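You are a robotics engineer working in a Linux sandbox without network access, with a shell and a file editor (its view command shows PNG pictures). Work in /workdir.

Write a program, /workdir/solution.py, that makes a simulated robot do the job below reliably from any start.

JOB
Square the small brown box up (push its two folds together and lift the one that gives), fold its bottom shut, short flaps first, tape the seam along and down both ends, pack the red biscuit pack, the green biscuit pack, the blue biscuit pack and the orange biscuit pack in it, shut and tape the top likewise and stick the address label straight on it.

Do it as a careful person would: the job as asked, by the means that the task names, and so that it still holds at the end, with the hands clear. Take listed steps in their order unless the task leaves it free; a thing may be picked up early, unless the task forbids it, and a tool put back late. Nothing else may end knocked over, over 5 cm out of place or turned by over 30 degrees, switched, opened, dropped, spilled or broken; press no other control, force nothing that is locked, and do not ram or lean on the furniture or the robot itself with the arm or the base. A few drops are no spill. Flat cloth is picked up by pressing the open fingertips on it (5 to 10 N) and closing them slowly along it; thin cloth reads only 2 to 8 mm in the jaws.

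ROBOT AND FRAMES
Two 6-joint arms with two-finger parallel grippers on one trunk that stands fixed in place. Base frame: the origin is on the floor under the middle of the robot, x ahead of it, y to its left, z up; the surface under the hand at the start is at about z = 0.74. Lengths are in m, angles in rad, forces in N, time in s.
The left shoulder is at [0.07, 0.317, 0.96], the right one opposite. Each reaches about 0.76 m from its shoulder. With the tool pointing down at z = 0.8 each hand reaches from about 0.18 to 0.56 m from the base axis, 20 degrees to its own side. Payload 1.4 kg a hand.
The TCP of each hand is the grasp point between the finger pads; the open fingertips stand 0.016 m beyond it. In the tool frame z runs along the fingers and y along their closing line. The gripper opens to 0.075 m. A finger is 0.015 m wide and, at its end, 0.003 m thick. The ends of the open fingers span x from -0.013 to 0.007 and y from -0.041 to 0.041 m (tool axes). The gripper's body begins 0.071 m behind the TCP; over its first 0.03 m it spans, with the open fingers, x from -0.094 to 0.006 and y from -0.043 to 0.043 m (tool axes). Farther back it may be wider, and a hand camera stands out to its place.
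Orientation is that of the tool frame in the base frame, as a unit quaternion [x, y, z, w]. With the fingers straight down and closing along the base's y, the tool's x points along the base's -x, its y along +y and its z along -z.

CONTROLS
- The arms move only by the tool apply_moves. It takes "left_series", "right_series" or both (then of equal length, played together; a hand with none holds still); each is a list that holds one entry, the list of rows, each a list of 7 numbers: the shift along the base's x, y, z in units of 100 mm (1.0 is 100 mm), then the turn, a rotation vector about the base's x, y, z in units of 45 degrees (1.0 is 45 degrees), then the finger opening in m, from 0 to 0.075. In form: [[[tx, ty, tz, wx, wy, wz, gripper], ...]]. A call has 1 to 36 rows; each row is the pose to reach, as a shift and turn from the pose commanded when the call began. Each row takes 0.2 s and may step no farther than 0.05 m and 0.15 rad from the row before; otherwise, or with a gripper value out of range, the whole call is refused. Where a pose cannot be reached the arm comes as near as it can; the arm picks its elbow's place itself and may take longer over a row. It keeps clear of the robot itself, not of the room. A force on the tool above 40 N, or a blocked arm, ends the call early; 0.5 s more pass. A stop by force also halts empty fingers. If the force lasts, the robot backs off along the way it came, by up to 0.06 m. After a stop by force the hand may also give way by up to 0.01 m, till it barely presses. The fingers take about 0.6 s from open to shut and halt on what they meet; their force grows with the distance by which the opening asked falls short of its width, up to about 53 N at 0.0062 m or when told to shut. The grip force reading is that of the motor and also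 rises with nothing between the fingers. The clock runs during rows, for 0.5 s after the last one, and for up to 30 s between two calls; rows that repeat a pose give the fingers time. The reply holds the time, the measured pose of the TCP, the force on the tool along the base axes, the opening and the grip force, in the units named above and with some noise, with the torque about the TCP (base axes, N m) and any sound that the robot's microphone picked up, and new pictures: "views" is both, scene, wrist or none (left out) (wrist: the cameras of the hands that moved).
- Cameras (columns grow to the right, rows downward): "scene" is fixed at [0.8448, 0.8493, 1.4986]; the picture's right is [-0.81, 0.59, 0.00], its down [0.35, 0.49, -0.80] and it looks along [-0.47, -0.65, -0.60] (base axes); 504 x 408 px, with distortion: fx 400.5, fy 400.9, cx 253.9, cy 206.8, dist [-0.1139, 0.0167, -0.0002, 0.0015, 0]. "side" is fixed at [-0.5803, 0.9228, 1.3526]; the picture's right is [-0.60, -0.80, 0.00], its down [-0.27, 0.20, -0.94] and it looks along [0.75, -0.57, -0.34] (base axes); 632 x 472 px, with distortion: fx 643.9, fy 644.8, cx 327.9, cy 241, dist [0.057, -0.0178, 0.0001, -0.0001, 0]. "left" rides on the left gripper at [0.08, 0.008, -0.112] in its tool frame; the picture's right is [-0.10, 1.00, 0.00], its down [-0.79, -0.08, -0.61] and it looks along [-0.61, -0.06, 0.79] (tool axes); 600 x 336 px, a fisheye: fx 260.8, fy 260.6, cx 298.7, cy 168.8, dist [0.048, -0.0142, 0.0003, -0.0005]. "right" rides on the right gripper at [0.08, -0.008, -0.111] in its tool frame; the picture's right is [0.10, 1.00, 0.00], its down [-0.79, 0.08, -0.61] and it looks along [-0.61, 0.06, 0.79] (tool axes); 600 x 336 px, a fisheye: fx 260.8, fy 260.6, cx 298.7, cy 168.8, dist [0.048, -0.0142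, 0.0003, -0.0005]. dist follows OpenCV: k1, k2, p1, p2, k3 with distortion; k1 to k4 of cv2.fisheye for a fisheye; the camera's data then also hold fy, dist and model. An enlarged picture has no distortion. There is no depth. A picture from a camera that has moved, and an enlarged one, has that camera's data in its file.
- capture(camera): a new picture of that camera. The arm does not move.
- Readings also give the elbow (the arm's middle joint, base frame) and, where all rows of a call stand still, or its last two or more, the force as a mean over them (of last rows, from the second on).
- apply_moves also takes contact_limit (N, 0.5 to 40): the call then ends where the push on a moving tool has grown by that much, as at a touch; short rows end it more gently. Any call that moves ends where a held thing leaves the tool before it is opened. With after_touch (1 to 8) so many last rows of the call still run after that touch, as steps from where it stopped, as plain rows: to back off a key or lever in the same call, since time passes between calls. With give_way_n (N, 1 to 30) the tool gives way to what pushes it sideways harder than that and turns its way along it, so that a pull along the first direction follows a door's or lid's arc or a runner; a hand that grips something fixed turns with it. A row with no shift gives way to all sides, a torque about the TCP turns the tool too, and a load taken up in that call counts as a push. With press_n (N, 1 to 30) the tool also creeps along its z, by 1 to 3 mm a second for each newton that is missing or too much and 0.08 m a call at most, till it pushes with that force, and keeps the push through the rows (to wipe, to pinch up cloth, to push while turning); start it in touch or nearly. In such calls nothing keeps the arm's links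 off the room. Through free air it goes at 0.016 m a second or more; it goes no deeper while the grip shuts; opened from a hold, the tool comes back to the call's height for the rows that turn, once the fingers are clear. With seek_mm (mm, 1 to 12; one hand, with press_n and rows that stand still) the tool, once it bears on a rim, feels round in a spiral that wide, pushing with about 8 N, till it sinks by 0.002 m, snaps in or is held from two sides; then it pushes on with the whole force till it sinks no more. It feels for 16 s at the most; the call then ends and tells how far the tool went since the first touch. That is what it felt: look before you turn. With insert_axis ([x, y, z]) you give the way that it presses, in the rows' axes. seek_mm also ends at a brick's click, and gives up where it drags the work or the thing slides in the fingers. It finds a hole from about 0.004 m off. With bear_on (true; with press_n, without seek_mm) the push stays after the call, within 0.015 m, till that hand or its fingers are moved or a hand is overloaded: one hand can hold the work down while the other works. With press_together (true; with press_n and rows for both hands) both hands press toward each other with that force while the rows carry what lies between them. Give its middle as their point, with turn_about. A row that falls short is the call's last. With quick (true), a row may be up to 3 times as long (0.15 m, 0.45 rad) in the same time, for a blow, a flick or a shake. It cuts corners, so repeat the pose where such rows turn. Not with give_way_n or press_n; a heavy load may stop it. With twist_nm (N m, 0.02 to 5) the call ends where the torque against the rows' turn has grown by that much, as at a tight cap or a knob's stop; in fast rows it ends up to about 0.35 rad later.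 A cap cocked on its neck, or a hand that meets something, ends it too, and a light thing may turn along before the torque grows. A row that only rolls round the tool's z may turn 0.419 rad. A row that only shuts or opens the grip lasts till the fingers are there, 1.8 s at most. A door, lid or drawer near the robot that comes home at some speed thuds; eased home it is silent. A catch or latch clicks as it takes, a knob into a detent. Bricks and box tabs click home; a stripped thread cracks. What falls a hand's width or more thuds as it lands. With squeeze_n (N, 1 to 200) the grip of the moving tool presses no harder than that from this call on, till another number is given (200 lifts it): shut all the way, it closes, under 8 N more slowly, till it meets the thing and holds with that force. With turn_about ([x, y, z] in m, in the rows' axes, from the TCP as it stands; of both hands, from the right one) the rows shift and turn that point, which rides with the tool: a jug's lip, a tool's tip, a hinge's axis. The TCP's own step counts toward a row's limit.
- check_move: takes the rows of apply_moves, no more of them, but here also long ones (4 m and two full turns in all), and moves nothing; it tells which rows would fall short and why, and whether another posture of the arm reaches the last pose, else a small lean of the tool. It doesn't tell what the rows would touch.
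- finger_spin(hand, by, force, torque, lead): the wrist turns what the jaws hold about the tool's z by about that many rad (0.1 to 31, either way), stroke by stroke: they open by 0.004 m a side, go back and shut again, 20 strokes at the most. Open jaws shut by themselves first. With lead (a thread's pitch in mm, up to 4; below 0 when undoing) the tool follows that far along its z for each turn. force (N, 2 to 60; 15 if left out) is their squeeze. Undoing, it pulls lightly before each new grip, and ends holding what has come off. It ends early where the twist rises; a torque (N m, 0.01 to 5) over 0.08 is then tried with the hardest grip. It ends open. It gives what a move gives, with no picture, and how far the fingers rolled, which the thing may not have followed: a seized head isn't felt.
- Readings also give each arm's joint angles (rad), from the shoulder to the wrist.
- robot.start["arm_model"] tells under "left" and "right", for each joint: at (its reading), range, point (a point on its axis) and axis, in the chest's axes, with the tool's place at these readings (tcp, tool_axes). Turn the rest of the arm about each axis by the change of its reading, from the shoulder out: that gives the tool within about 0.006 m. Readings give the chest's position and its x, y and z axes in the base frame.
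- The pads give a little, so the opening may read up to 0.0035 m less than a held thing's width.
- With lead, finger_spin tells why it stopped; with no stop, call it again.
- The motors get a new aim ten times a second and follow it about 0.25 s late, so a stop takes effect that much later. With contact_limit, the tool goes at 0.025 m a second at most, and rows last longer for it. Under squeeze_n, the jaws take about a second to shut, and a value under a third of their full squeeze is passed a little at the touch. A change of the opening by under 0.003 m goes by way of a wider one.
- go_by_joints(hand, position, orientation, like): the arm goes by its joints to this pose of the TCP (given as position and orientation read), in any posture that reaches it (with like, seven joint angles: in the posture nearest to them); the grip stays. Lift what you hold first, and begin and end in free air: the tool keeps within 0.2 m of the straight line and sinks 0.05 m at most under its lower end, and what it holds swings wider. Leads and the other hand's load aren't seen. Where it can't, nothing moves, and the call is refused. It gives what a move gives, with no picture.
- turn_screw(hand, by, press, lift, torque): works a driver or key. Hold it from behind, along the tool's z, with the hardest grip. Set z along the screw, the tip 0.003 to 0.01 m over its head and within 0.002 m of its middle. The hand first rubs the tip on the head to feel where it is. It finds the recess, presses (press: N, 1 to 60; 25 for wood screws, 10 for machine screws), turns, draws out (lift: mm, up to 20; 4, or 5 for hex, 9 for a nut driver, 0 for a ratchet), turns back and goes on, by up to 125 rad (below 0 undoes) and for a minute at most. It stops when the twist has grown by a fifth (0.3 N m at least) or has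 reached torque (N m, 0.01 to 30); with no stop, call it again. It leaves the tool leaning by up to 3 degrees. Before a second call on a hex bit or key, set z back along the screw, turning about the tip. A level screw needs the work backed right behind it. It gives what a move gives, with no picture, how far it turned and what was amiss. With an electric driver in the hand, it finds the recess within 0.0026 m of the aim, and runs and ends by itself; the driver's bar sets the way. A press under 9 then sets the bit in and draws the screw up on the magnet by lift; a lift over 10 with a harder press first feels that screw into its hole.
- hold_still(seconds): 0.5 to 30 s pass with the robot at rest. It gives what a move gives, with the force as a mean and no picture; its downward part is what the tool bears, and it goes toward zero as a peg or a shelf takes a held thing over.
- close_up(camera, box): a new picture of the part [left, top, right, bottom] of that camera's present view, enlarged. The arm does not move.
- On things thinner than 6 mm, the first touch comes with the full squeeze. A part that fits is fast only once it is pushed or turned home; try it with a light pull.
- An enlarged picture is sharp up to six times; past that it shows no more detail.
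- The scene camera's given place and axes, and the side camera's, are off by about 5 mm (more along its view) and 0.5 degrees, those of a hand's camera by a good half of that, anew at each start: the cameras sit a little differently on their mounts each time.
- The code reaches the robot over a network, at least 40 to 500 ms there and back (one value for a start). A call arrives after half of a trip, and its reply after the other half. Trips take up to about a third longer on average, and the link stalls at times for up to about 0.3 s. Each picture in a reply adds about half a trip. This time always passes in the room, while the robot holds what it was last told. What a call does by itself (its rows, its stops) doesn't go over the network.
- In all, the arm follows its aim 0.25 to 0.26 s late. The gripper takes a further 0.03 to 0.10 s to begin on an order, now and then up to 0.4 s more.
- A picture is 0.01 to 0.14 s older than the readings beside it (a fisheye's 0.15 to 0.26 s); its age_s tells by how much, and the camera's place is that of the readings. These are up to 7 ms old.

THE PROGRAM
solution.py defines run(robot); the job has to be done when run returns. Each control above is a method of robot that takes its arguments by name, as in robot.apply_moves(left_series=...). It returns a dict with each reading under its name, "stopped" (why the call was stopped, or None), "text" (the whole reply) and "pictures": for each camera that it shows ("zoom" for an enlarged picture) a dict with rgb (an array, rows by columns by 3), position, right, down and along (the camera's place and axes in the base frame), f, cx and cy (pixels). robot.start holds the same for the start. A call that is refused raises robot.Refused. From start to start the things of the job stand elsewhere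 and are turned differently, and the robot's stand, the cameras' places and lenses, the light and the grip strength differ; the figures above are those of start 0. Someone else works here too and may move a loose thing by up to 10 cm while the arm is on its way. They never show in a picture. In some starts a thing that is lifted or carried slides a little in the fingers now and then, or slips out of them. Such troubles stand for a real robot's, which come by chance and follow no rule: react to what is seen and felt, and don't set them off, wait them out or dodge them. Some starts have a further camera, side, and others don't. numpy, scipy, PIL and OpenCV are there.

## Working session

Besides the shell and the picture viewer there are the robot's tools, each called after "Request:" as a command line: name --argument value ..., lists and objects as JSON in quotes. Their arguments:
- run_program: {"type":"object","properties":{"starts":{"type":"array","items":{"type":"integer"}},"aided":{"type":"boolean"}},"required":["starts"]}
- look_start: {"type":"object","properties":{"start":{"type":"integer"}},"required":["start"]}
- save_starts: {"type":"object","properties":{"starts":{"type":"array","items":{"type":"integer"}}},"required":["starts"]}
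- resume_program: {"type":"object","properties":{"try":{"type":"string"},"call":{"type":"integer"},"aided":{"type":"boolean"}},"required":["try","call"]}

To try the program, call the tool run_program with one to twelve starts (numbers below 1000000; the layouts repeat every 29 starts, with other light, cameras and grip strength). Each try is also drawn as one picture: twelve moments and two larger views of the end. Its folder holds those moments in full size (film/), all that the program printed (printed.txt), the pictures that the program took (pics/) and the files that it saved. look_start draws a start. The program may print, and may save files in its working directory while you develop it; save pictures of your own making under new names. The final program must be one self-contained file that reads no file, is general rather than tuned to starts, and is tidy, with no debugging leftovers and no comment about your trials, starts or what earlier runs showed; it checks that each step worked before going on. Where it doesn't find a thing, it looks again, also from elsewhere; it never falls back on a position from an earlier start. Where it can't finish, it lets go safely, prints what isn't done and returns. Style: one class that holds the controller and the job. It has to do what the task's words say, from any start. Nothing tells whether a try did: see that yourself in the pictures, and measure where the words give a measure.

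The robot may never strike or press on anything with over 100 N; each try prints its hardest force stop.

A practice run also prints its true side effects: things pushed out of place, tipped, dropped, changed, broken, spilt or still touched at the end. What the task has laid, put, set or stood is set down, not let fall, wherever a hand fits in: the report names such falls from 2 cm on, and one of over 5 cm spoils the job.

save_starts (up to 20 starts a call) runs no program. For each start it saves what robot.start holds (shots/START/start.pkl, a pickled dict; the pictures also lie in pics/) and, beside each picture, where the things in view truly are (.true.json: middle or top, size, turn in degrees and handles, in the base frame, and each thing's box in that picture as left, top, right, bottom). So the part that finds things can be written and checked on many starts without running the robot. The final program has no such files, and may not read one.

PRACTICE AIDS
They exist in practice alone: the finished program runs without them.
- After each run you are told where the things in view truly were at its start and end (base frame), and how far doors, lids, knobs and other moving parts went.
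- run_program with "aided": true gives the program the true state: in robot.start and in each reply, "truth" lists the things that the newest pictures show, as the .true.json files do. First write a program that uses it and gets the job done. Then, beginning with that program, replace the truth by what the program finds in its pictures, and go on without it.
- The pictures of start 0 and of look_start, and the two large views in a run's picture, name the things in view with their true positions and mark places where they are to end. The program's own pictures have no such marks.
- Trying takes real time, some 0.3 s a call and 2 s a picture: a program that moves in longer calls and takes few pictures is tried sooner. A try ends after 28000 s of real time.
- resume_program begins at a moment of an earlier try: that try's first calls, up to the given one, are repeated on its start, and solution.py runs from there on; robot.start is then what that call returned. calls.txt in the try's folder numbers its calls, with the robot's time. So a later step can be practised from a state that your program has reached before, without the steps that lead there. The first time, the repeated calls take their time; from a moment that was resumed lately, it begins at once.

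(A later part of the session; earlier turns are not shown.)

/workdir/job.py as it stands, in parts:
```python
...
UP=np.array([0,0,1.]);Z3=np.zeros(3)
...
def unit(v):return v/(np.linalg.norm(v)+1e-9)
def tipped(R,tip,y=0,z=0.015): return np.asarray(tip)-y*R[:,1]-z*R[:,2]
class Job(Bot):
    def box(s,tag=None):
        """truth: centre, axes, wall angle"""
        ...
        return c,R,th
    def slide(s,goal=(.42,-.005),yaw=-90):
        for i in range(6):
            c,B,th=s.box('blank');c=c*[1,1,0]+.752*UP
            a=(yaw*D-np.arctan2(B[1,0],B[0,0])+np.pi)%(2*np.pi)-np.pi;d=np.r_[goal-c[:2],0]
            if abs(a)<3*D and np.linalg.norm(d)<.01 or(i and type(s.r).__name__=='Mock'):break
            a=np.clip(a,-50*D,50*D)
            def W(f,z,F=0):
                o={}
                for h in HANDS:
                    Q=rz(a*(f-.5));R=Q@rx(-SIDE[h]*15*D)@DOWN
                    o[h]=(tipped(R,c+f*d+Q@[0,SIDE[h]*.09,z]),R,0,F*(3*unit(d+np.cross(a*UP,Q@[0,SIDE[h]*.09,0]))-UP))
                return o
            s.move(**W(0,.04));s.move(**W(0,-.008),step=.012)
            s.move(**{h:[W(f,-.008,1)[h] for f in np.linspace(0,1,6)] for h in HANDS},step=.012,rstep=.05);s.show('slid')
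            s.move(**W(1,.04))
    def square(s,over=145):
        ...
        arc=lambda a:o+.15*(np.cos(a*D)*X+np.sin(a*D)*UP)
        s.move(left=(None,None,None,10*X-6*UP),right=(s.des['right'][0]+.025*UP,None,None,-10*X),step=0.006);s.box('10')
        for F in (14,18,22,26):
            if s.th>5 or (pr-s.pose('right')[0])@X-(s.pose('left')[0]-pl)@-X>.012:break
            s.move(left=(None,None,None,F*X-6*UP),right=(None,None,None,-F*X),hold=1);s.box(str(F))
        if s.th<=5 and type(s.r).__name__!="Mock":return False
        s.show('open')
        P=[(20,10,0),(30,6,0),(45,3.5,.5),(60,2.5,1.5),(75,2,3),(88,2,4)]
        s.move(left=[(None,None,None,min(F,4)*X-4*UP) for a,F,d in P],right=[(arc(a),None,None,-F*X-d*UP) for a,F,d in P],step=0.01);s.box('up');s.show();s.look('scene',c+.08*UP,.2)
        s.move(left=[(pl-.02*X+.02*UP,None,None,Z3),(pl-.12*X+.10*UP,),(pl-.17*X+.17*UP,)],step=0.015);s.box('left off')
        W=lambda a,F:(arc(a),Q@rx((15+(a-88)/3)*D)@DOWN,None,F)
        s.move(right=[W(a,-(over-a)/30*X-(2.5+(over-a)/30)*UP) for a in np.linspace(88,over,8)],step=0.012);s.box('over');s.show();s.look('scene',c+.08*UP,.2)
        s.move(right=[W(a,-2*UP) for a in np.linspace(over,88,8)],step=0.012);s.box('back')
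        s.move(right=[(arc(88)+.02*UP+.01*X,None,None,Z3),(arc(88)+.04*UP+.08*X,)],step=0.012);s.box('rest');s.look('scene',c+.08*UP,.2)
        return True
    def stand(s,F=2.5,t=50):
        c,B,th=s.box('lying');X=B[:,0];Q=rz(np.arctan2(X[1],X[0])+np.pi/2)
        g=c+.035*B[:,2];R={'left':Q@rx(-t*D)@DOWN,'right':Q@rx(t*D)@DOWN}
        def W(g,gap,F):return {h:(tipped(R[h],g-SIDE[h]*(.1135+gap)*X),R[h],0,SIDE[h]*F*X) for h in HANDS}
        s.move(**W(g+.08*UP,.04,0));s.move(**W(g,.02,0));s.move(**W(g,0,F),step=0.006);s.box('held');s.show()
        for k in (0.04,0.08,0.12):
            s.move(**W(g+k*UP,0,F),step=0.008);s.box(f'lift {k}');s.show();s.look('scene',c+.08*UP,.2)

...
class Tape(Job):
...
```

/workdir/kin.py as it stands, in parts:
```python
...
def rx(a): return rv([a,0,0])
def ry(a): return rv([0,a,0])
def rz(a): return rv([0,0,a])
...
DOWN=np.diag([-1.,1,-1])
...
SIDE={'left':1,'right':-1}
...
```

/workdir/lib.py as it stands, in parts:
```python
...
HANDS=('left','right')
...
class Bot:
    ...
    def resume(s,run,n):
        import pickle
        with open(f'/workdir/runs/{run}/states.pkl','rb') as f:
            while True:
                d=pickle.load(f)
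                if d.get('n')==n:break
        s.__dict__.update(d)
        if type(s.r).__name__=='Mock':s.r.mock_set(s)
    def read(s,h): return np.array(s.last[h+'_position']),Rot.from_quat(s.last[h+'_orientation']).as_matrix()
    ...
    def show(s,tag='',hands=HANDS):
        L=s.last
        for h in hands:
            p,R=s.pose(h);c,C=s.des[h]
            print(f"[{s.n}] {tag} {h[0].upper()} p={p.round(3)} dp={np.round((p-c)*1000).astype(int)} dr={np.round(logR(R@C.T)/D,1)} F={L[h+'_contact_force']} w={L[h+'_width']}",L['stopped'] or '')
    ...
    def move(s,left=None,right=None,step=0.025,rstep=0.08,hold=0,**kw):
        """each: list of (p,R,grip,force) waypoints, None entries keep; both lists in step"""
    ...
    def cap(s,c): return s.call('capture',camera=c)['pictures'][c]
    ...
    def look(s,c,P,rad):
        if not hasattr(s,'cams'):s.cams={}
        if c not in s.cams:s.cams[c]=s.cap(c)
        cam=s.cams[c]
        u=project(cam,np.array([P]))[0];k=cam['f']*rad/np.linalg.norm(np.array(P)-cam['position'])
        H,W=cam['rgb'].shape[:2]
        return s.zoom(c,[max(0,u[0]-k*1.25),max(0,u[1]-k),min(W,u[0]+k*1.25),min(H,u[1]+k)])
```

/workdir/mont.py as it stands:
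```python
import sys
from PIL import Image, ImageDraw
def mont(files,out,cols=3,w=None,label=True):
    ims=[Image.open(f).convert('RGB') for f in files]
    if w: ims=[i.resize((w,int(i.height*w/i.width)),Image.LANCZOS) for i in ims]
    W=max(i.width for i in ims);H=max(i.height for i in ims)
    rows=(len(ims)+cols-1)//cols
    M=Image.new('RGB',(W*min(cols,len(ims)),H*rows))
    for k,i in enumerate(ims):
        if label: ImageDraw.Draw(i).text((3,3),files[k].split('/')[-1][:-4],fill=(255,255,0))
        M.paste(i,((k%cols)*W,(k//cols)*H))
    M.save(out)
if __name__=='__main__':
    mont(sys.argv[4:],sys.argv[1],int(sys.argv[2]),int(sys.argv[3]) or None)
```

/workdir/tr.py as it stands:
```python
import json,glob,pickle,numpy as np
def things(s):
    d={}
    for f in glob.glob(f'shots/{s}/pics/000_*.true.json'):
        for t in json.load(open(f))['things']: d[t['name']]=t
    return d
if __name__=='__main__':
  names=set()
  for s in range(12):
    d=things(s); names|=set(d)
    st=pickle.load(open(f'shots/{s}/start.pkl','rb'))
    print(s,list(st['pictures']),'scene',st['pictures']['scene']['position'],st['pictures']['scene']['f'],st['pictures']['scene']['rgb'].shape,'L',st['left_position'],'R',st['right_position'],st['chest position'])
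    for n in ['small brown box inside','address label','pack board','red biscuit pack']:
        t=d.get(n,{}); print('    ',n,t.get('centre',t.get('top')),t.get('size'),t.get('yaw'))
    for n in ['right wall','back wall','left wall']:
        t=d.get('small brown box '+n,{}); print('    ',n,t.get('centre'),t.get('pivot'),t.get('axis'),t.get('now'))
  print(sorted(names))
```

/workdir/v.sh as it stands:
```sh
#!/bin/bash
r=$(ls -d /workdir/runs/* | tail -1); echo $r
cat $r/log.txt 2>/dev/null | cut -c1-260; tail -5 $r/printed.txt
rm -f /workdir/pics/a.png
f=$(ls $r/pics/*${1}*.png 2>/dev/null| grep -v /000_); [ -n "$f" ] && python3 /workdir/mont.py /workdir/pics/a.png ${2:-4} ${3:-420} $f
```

View /workdir/pics/a.png

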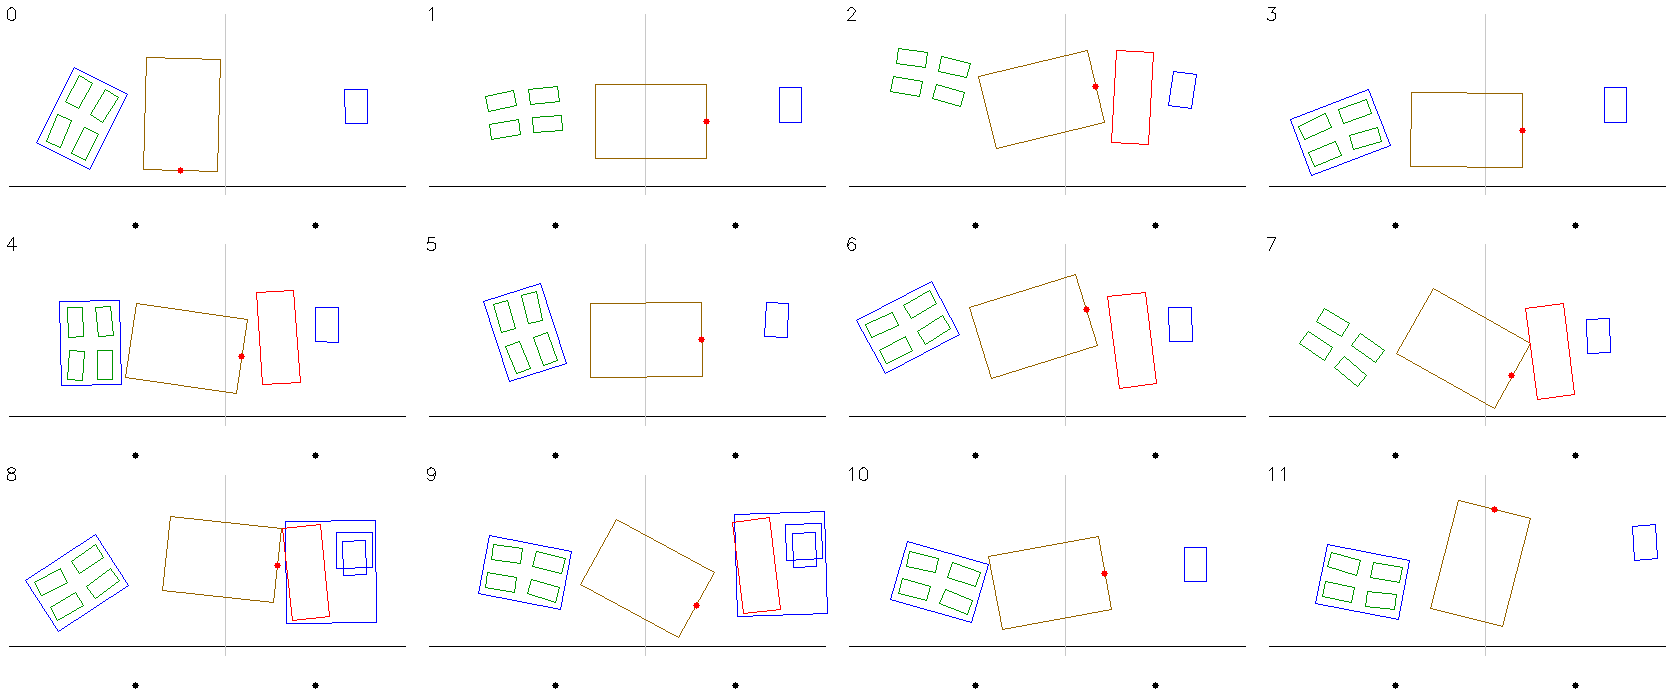

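```bash
cd /workdir
python3 - <<'E'
s=open('job.py').read()
s=s.replace("goal=(.42,-.005)","goal=(.355,.035)")
s=s.replace("right=[(arc(a),None,None,-F*X-d*UP) for a,F,d in P]","right=[(arc(a),Q@rx((15+max(a-20,0)*.37)*D)@DOWN,None,-F*X-d*UP) for a,F,d in P]")
s=s.replace("Q@rx((15+(a-88)/3)*D)@DOWN","Q@rx((40+(a-88)/6)*D)@DOWN")
s=s.replace("if abs(a)<3*D and np.linalg.norm(d)<.01","if abs(a)<4*D and np.linalg.norm(d)<.015")
open('job.py','w').write(s)
E
python3 mock.py 3
```

```text
mock ok, time 40
```

Request:
run_program --starts '[3]' --aided true

```text
start 3: the program ran to its end; ended at 52 s after 39 calls; force stops 0; side effects: none; picture: runs/027_start3/film.png
truly, at the start (base frame, m): small brown box middle [0.419, 0.136, 0.742], turned -91.0 degrees; red biscuit pack middle [0.389, 0.399, 0.767], turned 106.0 degrees; small brown box inside top [0.376, 0.136, 0.818], turned -91.0 degrees; green biscuit pack middle [0.478, 0.433, 0.767], turned 109.0 degrees; blue biscuit pack middle [0.338, 0.533, 0.767], turned 112.0 degrees; orange biscuit pack middle [0.427, 0.567, 0.767], turned 115.0 degrees; address label middle [0.5, -0.435, 0.823], turned -90.0 degrees; small brown box back bottom flap middle [0.331, -0.014, 0.751], turned to 0.0 degrees (shut 90.0, open 0.0); small brown box front bottom flap middle [0.332, 0.136, 0.742], turned to 0.1 degrees (shut 90.0, open 0.0); small brown box left bottom flap middle [0.336, 0.171, 0.748], turned to 0.0 degrees (shut 90.0, open 0.0); small brown box back wall middle [0.417, -0.014, 0.751], turned to 178.0 degrees (shut 90.0, open 0.0); small brown box left wall middle [0.419, 0.171, 0.748], turned to 2.0 degrees (shut 90.0, open 0.0); small brown box back top flap middle [0.504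, -0.015, 0.751], turned to 0.0 degrees (shut 90.0, open 0.0); small brown box front top flap middle [0.505, 0.135, 0.742], turned to 0.1 degrees (shut 90.0, open 0.0); small brown box left top flap middle [0.501, 0.17, 0.748], turned to 0.0 degrees (shut 90.0, open 0.0); pack board middle [0.408, 0.483, 0.744], turned 21.0 degrees
truly, at the end (base frame, m): small brown box middle [0.351, 0.106, 0.742], turned -89.0 degrees; red biscuit pack middle [0.389, 0.399, 0.767], turned 106.0 degrees; small brown box inside top [0.309, 0.105, 0.818], turned -89.0 degrees; green biscuit pack middle [0.478, 0.433, 0.767], turned 109.0 degrees; blue biscuit pack middle [0.338, 0.533, 0.767], turned 112.0 degrees; orange biscuit pack middle [0.427, 0.567, 0.767], turned 115.0 degrees; address label middle [0.5, -0.435, 0.823], turned -90.0 degrees; small brown box right wall middle [0.353, -0.014, 0.818], turned to 84.1 degrees (shut 90.0, open 0.0); small brown box right bottom flap middle [0.271, -0.016, 0.818], turned to 0.0 degrees (shut 90.0, open 0.0); small brown box right top flap middle [0.436, -0.012, 0.818], turned to 0.0 degrees (shut 90.0, open 0.0); small brown box back wall middle [0.351, 0.09, 0.895], turned to 95.9 degrees (shut 90.0, open 0.0); small brown box back bottom flap middle [0.265, 0.089, 0.895], turned to 0.0 degrees (shut 90.0, open 0.0); small brown box back top flap middle [0.438, 0.092, 0.895], turned to 0.0 degrees (shut 90.0, open 0.0); pack board middle [0.408, 0.483, 0.744], turned 21.0 degrees; small brown box left wall middle [0.349, 0.21, 0.818], turned to 84.1 degrees (shut 90.0, open 0.0); small brown box left top flap middle [0.431, 0.21, 0.818], turned to 1.3 degrees (shut 90.0, open 0.0)
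truly, parts that move: small brown box back bottom flap turns from 90 (shut) to 0 (open) degrees: 0 at the start, 0 to 0 on the way, 0 at the end; small brown box front bottom flap turns from 90 (shut) to 0 (open) degrees: 0.1 at the start, 0.1 to 0.1 on the way, 0.1 at the end; small brown box left bottom flap turns from 90 (shut) to 0 (open) degrees: 0 at the start, 0 to 0 on the way, 0 at the end; small brown box back wall turns from 90 (shut) to 0 (open) degrees: 178 at the start, 45 to 178 on the way, 95.9 at the end; small brown box left wall turns from 90 (shut) to 0 (open) degrees: 2 at the start, 2 to 135 on the way, 84.1 at the end; small brown box back top flap turns from 90 (shut) to 0 (open) degrees: 0 at the start, 0 to 0 on the way, 0 at the end; small brown box front top flap turns from 90 (shut) to 0 (open) degrees: 0.1 at the start, 0.1 to 0.1 on the way, 0.1 at the end; small brown box left top flap turns from 90 (shut) to 0 (open) degrees: 0 at the start, 0 to 3.6 on the way, 1.3 at the end
```

```bash
cd /workdir; ./v.sh zoom 3 450
```

```text
/workdir/runs/027_start3
[3] blank: c=[0.418 0.061 0.746] X=[-0.01 -1.    0.  ] Z=[-1.    0.01  0.  ] th=2.0 Bb=0 Bt=0 Fb=0 Lb=0 Lt=0
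[6] slid L p=[0.355 0.129 0.766] dp=[1 0 7] dr=[-0.9 -0.1  0.7] F=[6.5, 1.9, 6.0] w=0.0 
[6] slid R p=[ 0.358 -0.053  0.77 ] dp=[ 2  6 12] dr=[ 2.2  0.5 -0.7] F=[7.7, 0.2, 6.8] w=0.0 
[8] blank: c=[0.355 0.036 0.746] X=[ 0. -1.  0.] Z=[-1. -0.  0.] th=2.0 Bb=0 Bt=0 Fb=0 Ft=0 Lb=0 Lt=0
[9] flat: c=[0.355 0.036 0.746] X=[ 0. -1.  0.] Z=[-1. -0.  0.] th=2.0 Bb=0 Bt=0 Fb=0 Ft=0 Lb=0 Lt=0
[11] down L p=[0.352 0.24  0.753] dp=[-3 -1  7] dr=[-0.9  0.7 -0.1] F=[1.0, 1.9, 10.2] w=0.0 
[11] down R p=[ 0.353 -0.149  0.763] dp=[-3  0  7] dr=[0.1 0.4 0.5] F=[-2.0, -0.5, 11.0] w=0.0503 
[12] felt L p=[0.352 0.24  0.753] dp=[-3 -1  7] dr=[-1.3  0.6  0.1] F=[0.1, 2.1, 9.9] w=0.0 
[12] felt R p=[ 0.355 -0.121  0.762] dp=[  0 -22   6] dr=[-4.6  0.3 -0.9] F=[-4.9, -9.2, 7.8] w=0.0505 
[13] felt: c=[0.355 0.043 0.747] X=[ 0.01 -1.   -0.04] Z=[-1.   -0.01  0.  ] th=2.0 Bb=0 Bt=0 Fb=0 Ft=0 Lb=0 Lt=0
[15] down2 L p=[0.351 0.24  0.753] dp=[-3 -2  7] dr=[-1.6  0.6 -0. ] F=[0.0, 1.7, 10.0] w=0.0 
[15] down2 R p=[ 0.352 -0.145  0.761] dp=[-3  1 11] dr=[1.2 0.5 0.6] F=[-2.9, -1.9, 11.3] w=0.0148 
[16] in L p=[0.352 0.24  0.753] dp=[-3 -1  7] dr=[-1.6  0.5  0.1] F=[0.3, 1.8, 10.7] w=0.0 
[16] in R p=[ 0.352 -0.139  0.762] dp=[ -3 -18  12] dr=[-3.2  1.7 -0.9] F=[-6.4, -10.4, 13.7] w=0.0144 
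[17] sq L p=[0.351 0.238 0.753] dp=[-1 -2  0] dr=[-2.1  0.3  0.2] F=[4.3, 10.4, 10.5] w=0.0 
[17] sq R p=[ 0.353 -0.138  0.764] dp=[1 2 1] dr=[-2.1  1.  -1. ] F=[4.0, -7.7, 9.3] w=0.015 
[19] 10: c=[0.356 0.044 0.757] X=[ 0.02 -1.    0.02] Z=[-1.   -0.02  0.  ] th=2.0 Bb=0 Bt=0 Fb=0 Ft=0 Lb=0 Lt=0
[21] 14: c=[0.356 0.044 0.759] X=[ 0.02 -1.    0.03] Z=[-1.   -0.02  0.  ] th=2.0 Bb=0 Bt=0 Fb=0 Ft=0 Lb=0 Lt=0
[23] 18: c=[0.356 0.044 0.759] X=[ 0.02 -1.    0.03] Z=[-1.   -0.02  0.  ] th=2.0 Bb=0 Bt=0 Fb=0 Ft=0 Lb=0 Lt=0
[25] 22: c=[0.356 0.044 0.759] X=[ 0.02 -1.   -0.03] Z=[-1.   -0.02  0.  ] th=10.6 Bb=0 Bt=0 Fb=0 Ft=0 Lb=0 Lt=0
[25] open L p=[0.35  0.235 0.754] dp=[-2 -5  1] dr=[-2.6  0.3 -0. ] F=[2.7, 20.7, 10.7] w=0.0 
[25] open R p=[ 0.357 -0.133  0.789] dp=[4 7 2] dr=[-0.4 -0.7 -0.7] F=[-0.2, -18.3, -3.2] w=0.0163 
[27] up: c=[0.354 0.118 0.824] X=[ 0.01 -1.   -0.05] Z=[-1.   -0.01  0.  ] th=93.8 Bb=0 Bt=0 Fb=0 Ft=0 Lb=0 Lt=4
[27]  L p=[0.351 0.239 0.753] dp=[-1 -1  0] dr=[-1.9 -0.   0.3] F=[2.7, 5.6, 7.8] w=0.0 
[27]  R p=[0.354 0.003 0.915] dp=[ 1 -4  7] dr=[ 0.3  0.7 -0.2] F=[-5.2, -10.2, 6.1] w=0.0148 
[31] left off: c=[0.355 0.124 0.819] X=[ 0.01 -1.    0.  ] Z=[-1.   -0.01 -0.  ] th=95.4 Bb=0 Bt=0 Fb=0 Ft=0 Lb=0 Lt=1
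[33] over: c=[0.36  0.208 0.797] X=[ 0.02 -1.    0.  ] Z=[-1.   -0.02  0.  ] th=135.0 Bb=0 Bt=0 Fb=0 Ft=0 Lb=0 Lt=1 Rb=0
[33]  L p=[0.349 0.408 0.924] dp=[-2  0  1] dr=[-0.1  0.5 -0.6] F=[-5.9, -4.7, -1.9] w=0.0 
[33]  R p=[0.357 0.141 0.873] dp=[ 5  6 28] dr=[ 4.2 -0.4  0.8] F=[-6.0, -8.1, 9.2] w=0.0143 
[36] back: c=[0.351 0.118 0.818] X=[ 0.02 -1.    0.  ] Z=[-1.   -0.02 -0.  ] th=99.6 Bb=0 Bt=0 Fb=0 Ft=0 Rb=0
[38] rest: c=[0.351 0.098 0.818] X=[ 0.02 -1.    0.  ] Z=[-1.   -0.02 -0.  ] th=84.1 Bb=0 Bt=0 Lb=0 Lt=1 Rb=0
```

```bash
cd /workdir
python3 - <<'E'
s=open('job.py').read()
a=s.index("    def stand(");b=s.index("ROLLER=")
s=s[:a]+'''    def tip(s,goal,F=3,t=55,p0=-50,p1=10):
        """quarter turn about the long axis, the side facing the robot goes up"""
        c,B,th=s.box('tip');X=B[:,0]*np.sign(-B[1,0])*[1,1,0];X=unit(X);a0=np.arctan2(X[1],X[0])+np.pi/2;fw=rz(a0)[:,0]
        lying=abs(B[2,2])<.5;off=.035 if lying else .055;g=c-off*fw
        H=(.123 if lying else .0785)+off
        def W(g,a,pitch,gap,F,lift=0):
            Q=rz(a);o={}
            for h in HANDS:
                R=Q@ry(pitch*D)@rx(-SIDE[h]*t*D)@DOWN;n=SIDE[h]*Q[:,1]
                o[h]=(tipped(R,g+(.1135+gap)*n,-SIDE[h]*.003,.016),R,0,-F*n+lift*UP)
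            return o
        def seq(*L):return {h:[w[h] for w in L] for h in HANDS}
        s.move(**W(g+.1*UP,a0,-20,.05,0));s.move(**W(g,a0,p0,.02,0));s.move(**seq(W(g,a0,p0,-.003,0),W(g,a0,p0,-.003,F)),step=0.006);s.box('held');s.show()
        top=np.r_[goal[:2],.74+np.hypot(H,c[2]-.74)+.015];end=np.r_[goal[:2],.74+H]
        for f in (.25,.5,.75,1):
            s.move(**W(g+(top-g)*[f,f,np.sin(f*np.pi/2)],a0+f*(goal[2]*D-a0),p0+f*(p1-p0),-.003,F,.5),step=0.01);s.box(f'lift {f}');s.show()
        s.look('scene',top-.05*UP,.22)
        s.move(**W(end,goal[2]*D,p1,-.003,F),step=.008);s.box('down')
        s.move(**seq(W(end,goal[2]*D,p1,-.003,0),W(end,goal[2]*D,p1,.04,0)),step=.008);s.box('free');s.look('scene',top-.05*UP,.22)

'''+s[b:]
open('job.py','w').write(s)
E
cat > solution.py <<'E'
import sys,os
sys.path.insert(0,'/workdir')
from job import *
def run(robot):
    s=Tape(robot,3);s.resume('027_start3',39)
    s.tip([.42,.03,0])
E
python3 mock.py 3
```

```text
mock ok, time 15
```

Request:
resume_program --try "027_start3" --call 39 --aided true

```text
start 3: the program ran to its end; ended at 71 s after 20 calls; force stops 0; side effects: none; picture: runs/028_start3/film.png
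truly, at the start (base frame, m): small brown box middle [0.419, 0.136, 0.742], turned -91.0 degrees; red biscuit pack middle [0.389, 0.399, 0.767], turned 106.0 degrees; small brown box inside top [0.376, 0.136, 0.818], turned -91.0 degrees; green biscuit pack middle [0.478, 0.433, 0.767], turned 109.0 degrees; blue biscuit pack middle [0.338, 0.533, 0.767], turned 112.0 degrees; orange biscuit pack middle [0.427, 0.567, 0.767], turned 115.0 degrees; address label middle [0.5, -0.435, 0.823], turned -90.0 degrees; small brown box back bottom flap middle [0.331, -0.014, 0.751], turned to 0.0 degrees (shut 90.0, open 0.0); small brown box front bottom flap middle [0.332, 0.136, 0.742], turned to 0.1 degrees (shut 90.0, open 0.0); small brown box left bottom flap middle [0.336, 0.171, 0.748], turned to 0.0 degrees (shut 90.0, open 0.0); small brown box back wall middle [0.417, -0.014, 0.751], turned to 178.0 degrees (shut 90.0, open 0.0); small brown box left wall middle [0.419, 0.171, 0.748], turned to 2.0 degrees (shut 90.0, open 0.0); small brown box back top flap middle [0.504, -0.015, 0.751], turned to 0.0 degrees (shut 90.0, open 0.0); small brown box front top flap middle [0.505, 0.135, 0.742], turned to 0.1 degrees (shut 90.0, open 0.0); small brown box left top flap middle [0.501, 0.17, 0.748], turned to 0.0 degrees (shut 90.0, open 0.0); pack board middle [0.408, 0.483, 0.744], turned 21.0 degrees
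truly, at the end (base frame, m): small brown box middle [0.349, 0.029, 0.864], turned -88.0 degrees; red biscuit pack middle [0.389, 0.399, 0.767], turned 106.0 degrees; small brown box inside top [0.426, 0.032, 0.906], turned -88.0 degrees; green biscuit pack middle [0.478, 0.433, 0.767], turned 109.0 degrees; blue biscuit pack middle [0.338, 0.533, 0.767], turned 112.0 degrees; orange biscuit pack middle [0.427, 0.567, 0.767], turned 115.0 degrees; address label middle [0.5, -0.435, 0.823], turned -90.0 degrees; small brown box right wall middle [0.43, -0.084, 0.864], turned to 86.5 degrees (shut 90.0, open 0.0); small brown box right bottom flap middle [0.43, -0.084, 0.946], turned to 0.0 degrees (shut 90.0, open 0.0); small brown box left bottom flap middle [0.421, 0.14, 0.946], turned to 0.0 degrees (shut 90.0, open 0.0); small brown box left wall middle [0.421, 0.14, 0.864], turned to 86.5 degrees (shut 90.0, open 0.0); small brown box right top flap middle [0.43, -0.084, 0.782], turned to 0.0 degrees (shut 90.0, open 0.0); small brown box left top flap middle [0.421, 0.139, 0.782], turned to 1.3 degrees (shut 90.0, open 0.0); small brown box back wall middle [0.503, 0.027, 0.864], turned to 93.5 degrees (shut 90.0, open 0.0); small brown box back bottom flap middle [0.502, 0.027, 0.95], turned to 0.0 degrees (shut 90.0, open 0.0); small brown box front bottom flap middle [0.349, 0.029, 0.95], turned to 0.1 degrees (shut 90.0, open 0.0)
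truly, parts that move: small brown box back bottom flap turns from 90 (shut) to 0 (open) degrees: 0 at the start, 0 to 0 on the way, 0 at the end; small brown box front bottom flap turns from 90 (shut) to 0 (open) degrees: 0.1 at the start, 0.1 to 0.1 on the way, 0.1 at the end; small brown box left bottom flap turns from 90 (shut) to 0 (open) degrees: 0 at the start, 0 to 0 on the way, 0 at the end; small brown box back wall turns from 90 (shut) to 0 (open) degrees: 178 at the start, 45 to 178 on the way, 93.5 at the end; small brown box left wall turns from 90 (shut) to 0 (open) degrees: 2 at the start, 2 to 135 on the way, 86.5 at the end; small brown box back top flap turns from 90 (shut) to 0 (open) degrees: 0 at the start, 0 to 0 on the way, 0 at the end; small brown box front top flap turns from 90 (shut) to 0 (open) degrees: 0.1 at the start, 0.1 to 0.1 on the way, 0.1 at the end; small brown box left top flap turns from 90 (shut) to 0 (open) degrees: 0 at the start, 0 to 3.6 on the way, 1.3 at the end
```

```bash
cd /workdir; ./v.sh zoom 3 450
```

```text
/workdir/runs/028_start3
[40] tip: c=[0.351 0.098 0.818] X=[ 0.02 -1.    0.  ] Z=[-1.   -0.02 -0.  ] th=84.1 Bb=0 Bt=0 Fb=0 Ft=0 Lb=0 Lt=1
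[44] held: c=[0.358 0.095 0.818] X=[ 0.02 -1.    0.  ] Z=[-1.   -0.02 -0.  ] th=82.2 Bb=0 Bt=0 Fb=0 Ft=0 Lb=0 Lt=1
[44]  L p=[0.308 0.227 0.821] dp=[-1  4 -2] dr=[ 1.3 -0.1  1.3] F=[0.9, 9.3, -4.1] w=0.0 
[44]  R p=[ 0.322 -0.033  0.823] dp=[ 9 -5  0] dr=[-0.1 -0.4 -2.4] F=[-2.1, -9.1, 2.9] w=0.0 
[46] lift 0.25: c=[0.382 0.08  0.849] X=[-0.02 -1.   -0.  ] Z=[-0.96  0.01  0.27] th=84.3 Bb=0 Bt=0 Fb=0 Ft=0 Lb=0 Lt=1 Rb=0
[46]  L p=[0.34  0.213 0.866] dp=[ 4  7 -1] dr=[ 1.5 -0.3  1.2] F=[-0.6, 5.8, -4.3] w=0.0 
[46]  R p=[ 0.345 -0.049  0.864] dp=[ 5 -4 -4] dr=[-1.   0.2 -2. ] F=[0.2, -3.7, -5.9] w=0.0 
[48] lift 0.5: c=[0.405 0.063 0.875] X=[ 0.01 -1.    0.02] Z=[-0.84  0.    0.55] th=85.3 Bb=0 Bt=0 Fb=0 Ft=0 Lb=0 Lt=1 Rb=0
[48]  L p=[0.367 0.194 0.902] dp=[ 3  5 -2] dr=[ 1.5 -0.8  0.7] F=[-6.2, 4.1, 0.1] w=0.0 
[48]  R p=[ 0.376 -0.067  0.902] dp=[10 -5 -3] dr=[-1.8 -2.4 -1.8] F=[-5.4, -4.7, 0.2] w=0.0 
[50] lift 0.75: c=[0.421 0.046 0.89 ] X=[ 0.02 -1.    0.03] Z=[-0.59  0.02  0.81] th=85.3 Bb=0 Bt=0 Fb=0 Lb=0 Lt=1 Rb=0
[50]  L p=[0.393 0.176 0.926] dp=[ 0  4 -3] dr=[ 1.1 -0.1  0.5] F=[-7.0, 4.2, 0.4] w=0.0 
[50]  R p=[ 0.401 -0.085  0.925] dp=[ 7 -7 -5] dr=[-1.8 -1.9 -1.3] F=[-7.0, -3.8, -1.2] w=0.0 
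[52] lift 1: c=[0.429 0.028 0.891] X=[ 0.04 -1.    0.04] Z=[-0.08  0.04  1.  ] th=85.3 Bb=0 Fb=0 Lb=0 Lt=1 Rb=0 Rt=0
[52]  L p=[0.421 0.159 0.936] dp=[ 0  4 -2] dr=[ 1.2 -0.4  0.4] F=[-8.8, 3.3, 0.2] w=0.0 
[52]  R p=[ 0.426 -0.102  0.932] dp=[ 5 -7 -6] dr=[-1.9 -2.1 -0.6] F=[-8.2, -4.4, -1.5] w=0.0 
[56] down: c=[0.426 0.027 0.864] X=[ 0.05 -1.   -0.  ] Z=[0. 0. 1.] th=86.6 Bb=0 Fb=0 Lb=0 Lt=1 Rb=0 Rt=0
[58] free: c=[0.426 0.028 0.864] X=[ 0.04 -1.   -0.  ] Z=[0. 0. 1.] th=86.5 Bb=0 Fb=0 Lb=0 Lt=1 Rb=0 Rt=0
```

View /workdir/pics/a.png

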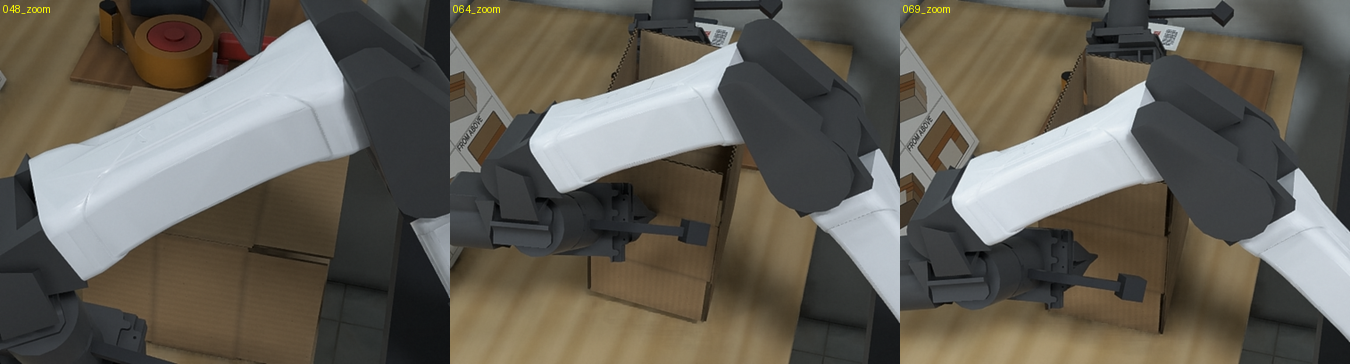

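```bash
cd /workdir
python3 - <<'E'
s=open('job.py').read()
b=s.index("ROLLER=")
s=s[:b]+'''    def frame(s,tag=None):
        """upright box: middle of the rim, axes (x away, y along the seam)"""
        c,B,th=s.box(tag);X=B[:,0]*np.sign(-B[1,0])*[1,1,0];s.Q=rz(np.arctan2(X[1],X[0])+np.pi/2);s.o=c+.048*UP;return s.o,s.Q
    def short_way(s,a,r=.045,F=0):
        o,Q=s.o,s.Q;W={}
        for h in HANDS:
            n=SIDE[h]*Q[:,1];e=-n*np.sin(a*D)+UP*np.cos(a*D);m=n*np.cos(a*D)+UP*np.sin(a*D)
            R=Q@rx(-SIDE[h]*np.interp(a,[0,90,140],[50,25,5])*D)@DOWN
            W[h]=(tipped(R,o-.0035*UP+.11*n-.025*Q[:,0]+r*e+.006*m,0,.015),R,0,-F*m)
        return W
    def shorts(s,a0,a1,F=1.5):
        L=[s.short_way(a,F=F) for a in np.linspace(a0,a1,2+int(abs(a1-a0)/12))]
        s.move(**{h:[w[h] for w in L] for h in HANDS},step=.008)

'''+s[b:]
open('job.py','w').write(s)
E
cat > solution.py <<'E'
import sys,os
sys.path.insert(0,'/workdir')
from job import *
def run(robot):
    s=Tape(robot,3);s.resume('028_start3',59)
    s.frame('start');s.move(**s.short_way(-25))
    def st(t):s.box(t);s.cap('side');s.box();s.show()
    a=-25
    for b in (30,60,90,120,145):
        s.shorts(a,b);st(f'to {b}');a=max(-25,b-85)
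        if b in(90,145):s.look('side',s.o,.2)
        s.shorts(b,a,0);s.box('back');s.frame()
    s.look('side',s.o,.2)
E
python3 mock.py 3
```

```text
mock ok, time 39
```

Request:
resume_program --try "028_start3" --call 59 --aided true

```text
start 3: the program ran to its end; ended at 118 s after 41 calls; force stops 0; side effects: order carton right bottom is still touched; picture: runs/029_start3/film.png
truly, at the start (base frame, m): small brown box middle [0.419, 0.136, 0.742], turned -91.0 degrees; red biscuit pack middle [0.389, 0.399, 0.767], turned 106.0 degrees; small brown box inside top [0.376, 0.136, 0.818], turned -91.0 degrees; green biscuit pack middle [0.478, 0.433, 0.767], turned 109.0 degrees; blue biscuit pack middle [0.338, 0.533, 0.767], turned 112.0 degrees; orange biscuit pack middle [0.427, 0.567, 0.767], turned 115.0 degrees; address label middle [0.5, -0.435, 0.823], turned -90.0 degrees; small brown box back bottom flap middle [0.331, -0.014, 0.751], turned to 0.0 degrees (shut 90.0, open 0.0); small brown box front bottom flap middle [0.332, 0.136, 0.742], turned to 0.1 degrees (shut 90.0, open 0.0); small brown box left bottom flap middle [0.336, 0.171, 0.748], turned to 0.0 degrees (shut 90.0, open 0.0); small brown box back wall middle [0.417, -0.014, 0.751], turned to 178.0 degrees (shut 90.0, open 0.0); small brown box left wall middle [0.419, 0.171, 0.748], turned to 2.0 degrees (shut 90.0, open 0.0); small brown box back top flap middle [0.504, -0.015, 0.751], turned to 0.0 degrees (shut 90.0, open 0.0); small brown box front top flap middle [0.505, 0.135, 0.742], turned to 0.1 degrees (shut 90.0, open 0.0); small brown box left top flap middle [0.501, 0.17, 0.748], turned to 0.0 degrees (shut 90.0, open 0.0); pack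 board middle [0.408, 0.483, 0.744], turned 21.0 degrees
truly, at the end (base frame, m): small brown box middle [0.349, 0.034, 0.864], turned -88.0 degrees; red biscuit pack middle [0.389, 0.399, 0.767], turned 106.0 degrees; small brown box inside top [0.426, 0.037, 0.906], turned -88.0 degrees; green biscuit pack middle [0.478, 0.433, 0.767], turned 109.0 degrees; blue biscuit pack middle [0.338, 0.533, 0.767], turned 112.0 degrees; orange biscuit pack middle [0.427, 0.567, 0.767], turned 115.0 degrees; address label middle [0.5, -0.435, 0.823], turned -90.0 degrees; small brown box left bottom flap middle [0.422, 0.111, 0.922], turned to 68.3 degrees (shut 90.0, open 0.0); small brown box right bottom flap middle [0.43, -0.041, 0.92], turned to 71.4 degrees (shut 90.0, open 0.0); small brown box right wall middle [0.43, -0.077, 0.864], turned to 87.7 degrees (shut 90.0, open 0.0); small brown box left wall middle [0.422, 0.146, 0.864], turned to 87.7 degrees (shut 90.0, open 0.0); small brown box front bottom flap middle [0.349, 0.034, 0.95], turned to 0.1 degrees (shut 90.0, open 0.0); small brown box back bottom flap middle [0.503, 0.034, 0.95], turned to 0.0 degrees (shut 90.0, open 0.0); small brown box back wall middle [0.503, 0.034, 0.864], turned to 92.3 degrees (shut 90.0, open 0.0); small brown box right top flap middle [0.43, -0.077, 0.782], turned to 0.0 degrees (shut 90.0, open 0.0); small brown box left top flap middle [0.422, 0.145, 0.782], turned to 1.3 degrees (shut 90.0, open 0.0)
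truly, parts that move: small brown box back bottom flap turns from 90 (shut) to 0 (open) degrees: 0 at the start, 0 to 0 on the way, 0 at the end; small brown box front bottom flap turns from 90 (shut) to 0 (open) degrees: 0.1 at the start, 0.1 to 0.1 on the way, 0.1 at the end; small brown box left bottom flap turns from 90 (shut) to 0 (open) degrees: 0 at the start, 0 to 126.9 on the way, 68.3 at the end; small brown box back wall turns from 90 (shut) to 0 (open) degrees: 178 at the start, 90.8 to 178 on the way, 92.3 at the end; small brown box left wall turns from 90 (shut) to 0 (open) degrees: 2 at the start, 2 to 89.2 on the way, 87.7 at the end; small brown box back top flap turns from 90 (shut) to 0 (open) degrees: 0 at the start, 0 to 0 on the way, 0 at the end; small brown box front top flap turns from 90 (shut) to 0 (open) degrees: 0.1 at the start, 0.1 to 0.1 on the way, 0.1 at the end; small brown box left top flap turns from 90 (shut) to 0 (open) degrees: 0 at the start, 0 to 1.3 on the way, 1.3 at the end
```

```bash
cd /workdir; ./v.sh zoom 3 450
```

```text
/workdir/runs/029_start3
[60] start: c=[0.426 0.028 0.864] X=[ 0.04 -1.   -0.  ] Z=[0. 0. 1.] th=86.5 Bb=0 Fb=0 Lb=0 Lt=1 Rb=0 Rt=0
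[63] to 30: c=[0.429 0.028 0.864] X=[ 0.03 -1.    0.  ] Z=[-0. -0.  1.] th=87.5 Bb=0 Fb=0 Lb=22 Lt=1 Rb=15 Rt=0
[65]  L p=[0.399 0.138 0.96 ] dp=[ 2  9 -1] dr=[ 1.3 -0.5  0.9] F=[-5.4, 6.0, 0.1] w=0.0 
[65]  R p=[ 0.41  -0.091  0.96 ] dp=[  5 -15  -1] dr=[-2.1  0.  -1.7] F=[-7.9, -8.5, 0.4] w=0.0 
[67] back: c=[0.423 0.031 0.864] X=[ 0.05 -1.    0.  ] Z=[-0. -0.  1.] th=89.2 Bb=0 Fb=0 Lb=8 Lt=1 Rb=3 Rt=0
[70] to 60: c=[0.426 0.033 0.864] X=[ 0.04 -1.    0.  ] Z=[-0. -0.  1.] th=88.5 Bb=0 Fb=0 Lb=55 Lt=1 Rb=49 Rt=0
[72]  L p=[0.396 0.121 0.949] dp=[2 9 1] dr=[1.7 0.1 0.9] F=[-7.1, 6.2, 1.2] w=0.0 
[72]  R p=[ 0.406 -0.062  0.952] dp=[  3 -10   4] dr=[-1.2  0.2 -1.4] F=[-6.6, -7.8, 1.2] w=0.0 
[74] back: c=[0.425 0.033 0.864] X=[ 0.04 -1.   -0.  ] Z=[-0. -0.  1.] th=88.2 Bb=0 Fb=0 Lb=26 Lt=1 Rb=24 Rt=0
[77] to 90: c=[0.427 0.035 0.864] X=[ 0.04 -1.    0.  ] Z=[-0. -0.  1.] th=87.9 Bb=0 Fb=0 Lb=80 Lt=1 Rb=79 Rt=0
[79]  L p=[0.4   0.108 0.933] dp=[3 5 5] dr=[ 0.5 -0.5  0.8] F=[-6.2, 4.5, 3.0] w=0.0 
[79]  R p=[ 0.404 -0.045  0.935] dp=[ 0 -6  7] dr=[-0.2  0.5 -0.8] F=[-7.6, -5.9, 1.4] w=0.0 
[83] back: c=[0.425 0.034 0.864] X=[ 0.04 -1.   -0.  ] Z=[-0. -0.  1.] th=87.8 Bb=0 Fb=0 Lb=42 Lt=1 Rb=42 Rt=0
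[86] to 120: c=[0.426 0.035 0.864] X=[ 0.04 -1.    0.  ] Z=[-0. -0.  1.] th=87.8 Bb=0 Fb=0 Lb=106 Lt=1 Rb=108 Rt=0
[88]  L p=[0.401 0.103 0.913] dp=[ 3 -2  7] dr=[-1.1 -0.5  0.7] F=[-6.7, 2.3, 1.7] w=0.0 
[88]  R p=[ 0.403 -0.039  0.913] dp=[ 0 -2  7] dr=[ 0.4 -0.  -0.6] F=[-7.4, -4.7, 1.2] w=0.0 
[90] back: c=[0.425 0.034 0.864] X=[ 0.04 -1.   -0.  ] Z=[-0. -0.  1.] th=87.7 Bb=0 Fb=0 Lb=56 Lt=1 Rb=57 Rt=0
[93] to 145: c=[0.426 0.034 0.864] X=[ 0.04 -1.   -0.  ] Z=[-0. -0.  1.] th=87.7 Bb=0 Fb=0 Lb=127 Lt=1 Rb=127 Rt=0
[95]  L p=[0.397 0.11  0.897] dp=[ 0 -3  7] dr=[-1.  -0.1  0.6] F=[-2.4, 1.2, 3.6] w=0.0 
[95]  R p=[ 0.401 -0.046  0.901] dp=[-3  1 11] dr=[ 0.9  0.2 -0.9] F=[-7.1, -4.6, 1.7] w=0.0 
[98] back: c=[0.426 0.034 0.864] X=[ 0.04 -1.   -0.  ] Z=[-0. -0.  1.] th=87.7 Bb=0 Fb=0 Lb=68 Lt=1 Rb=72 Rt=0
```

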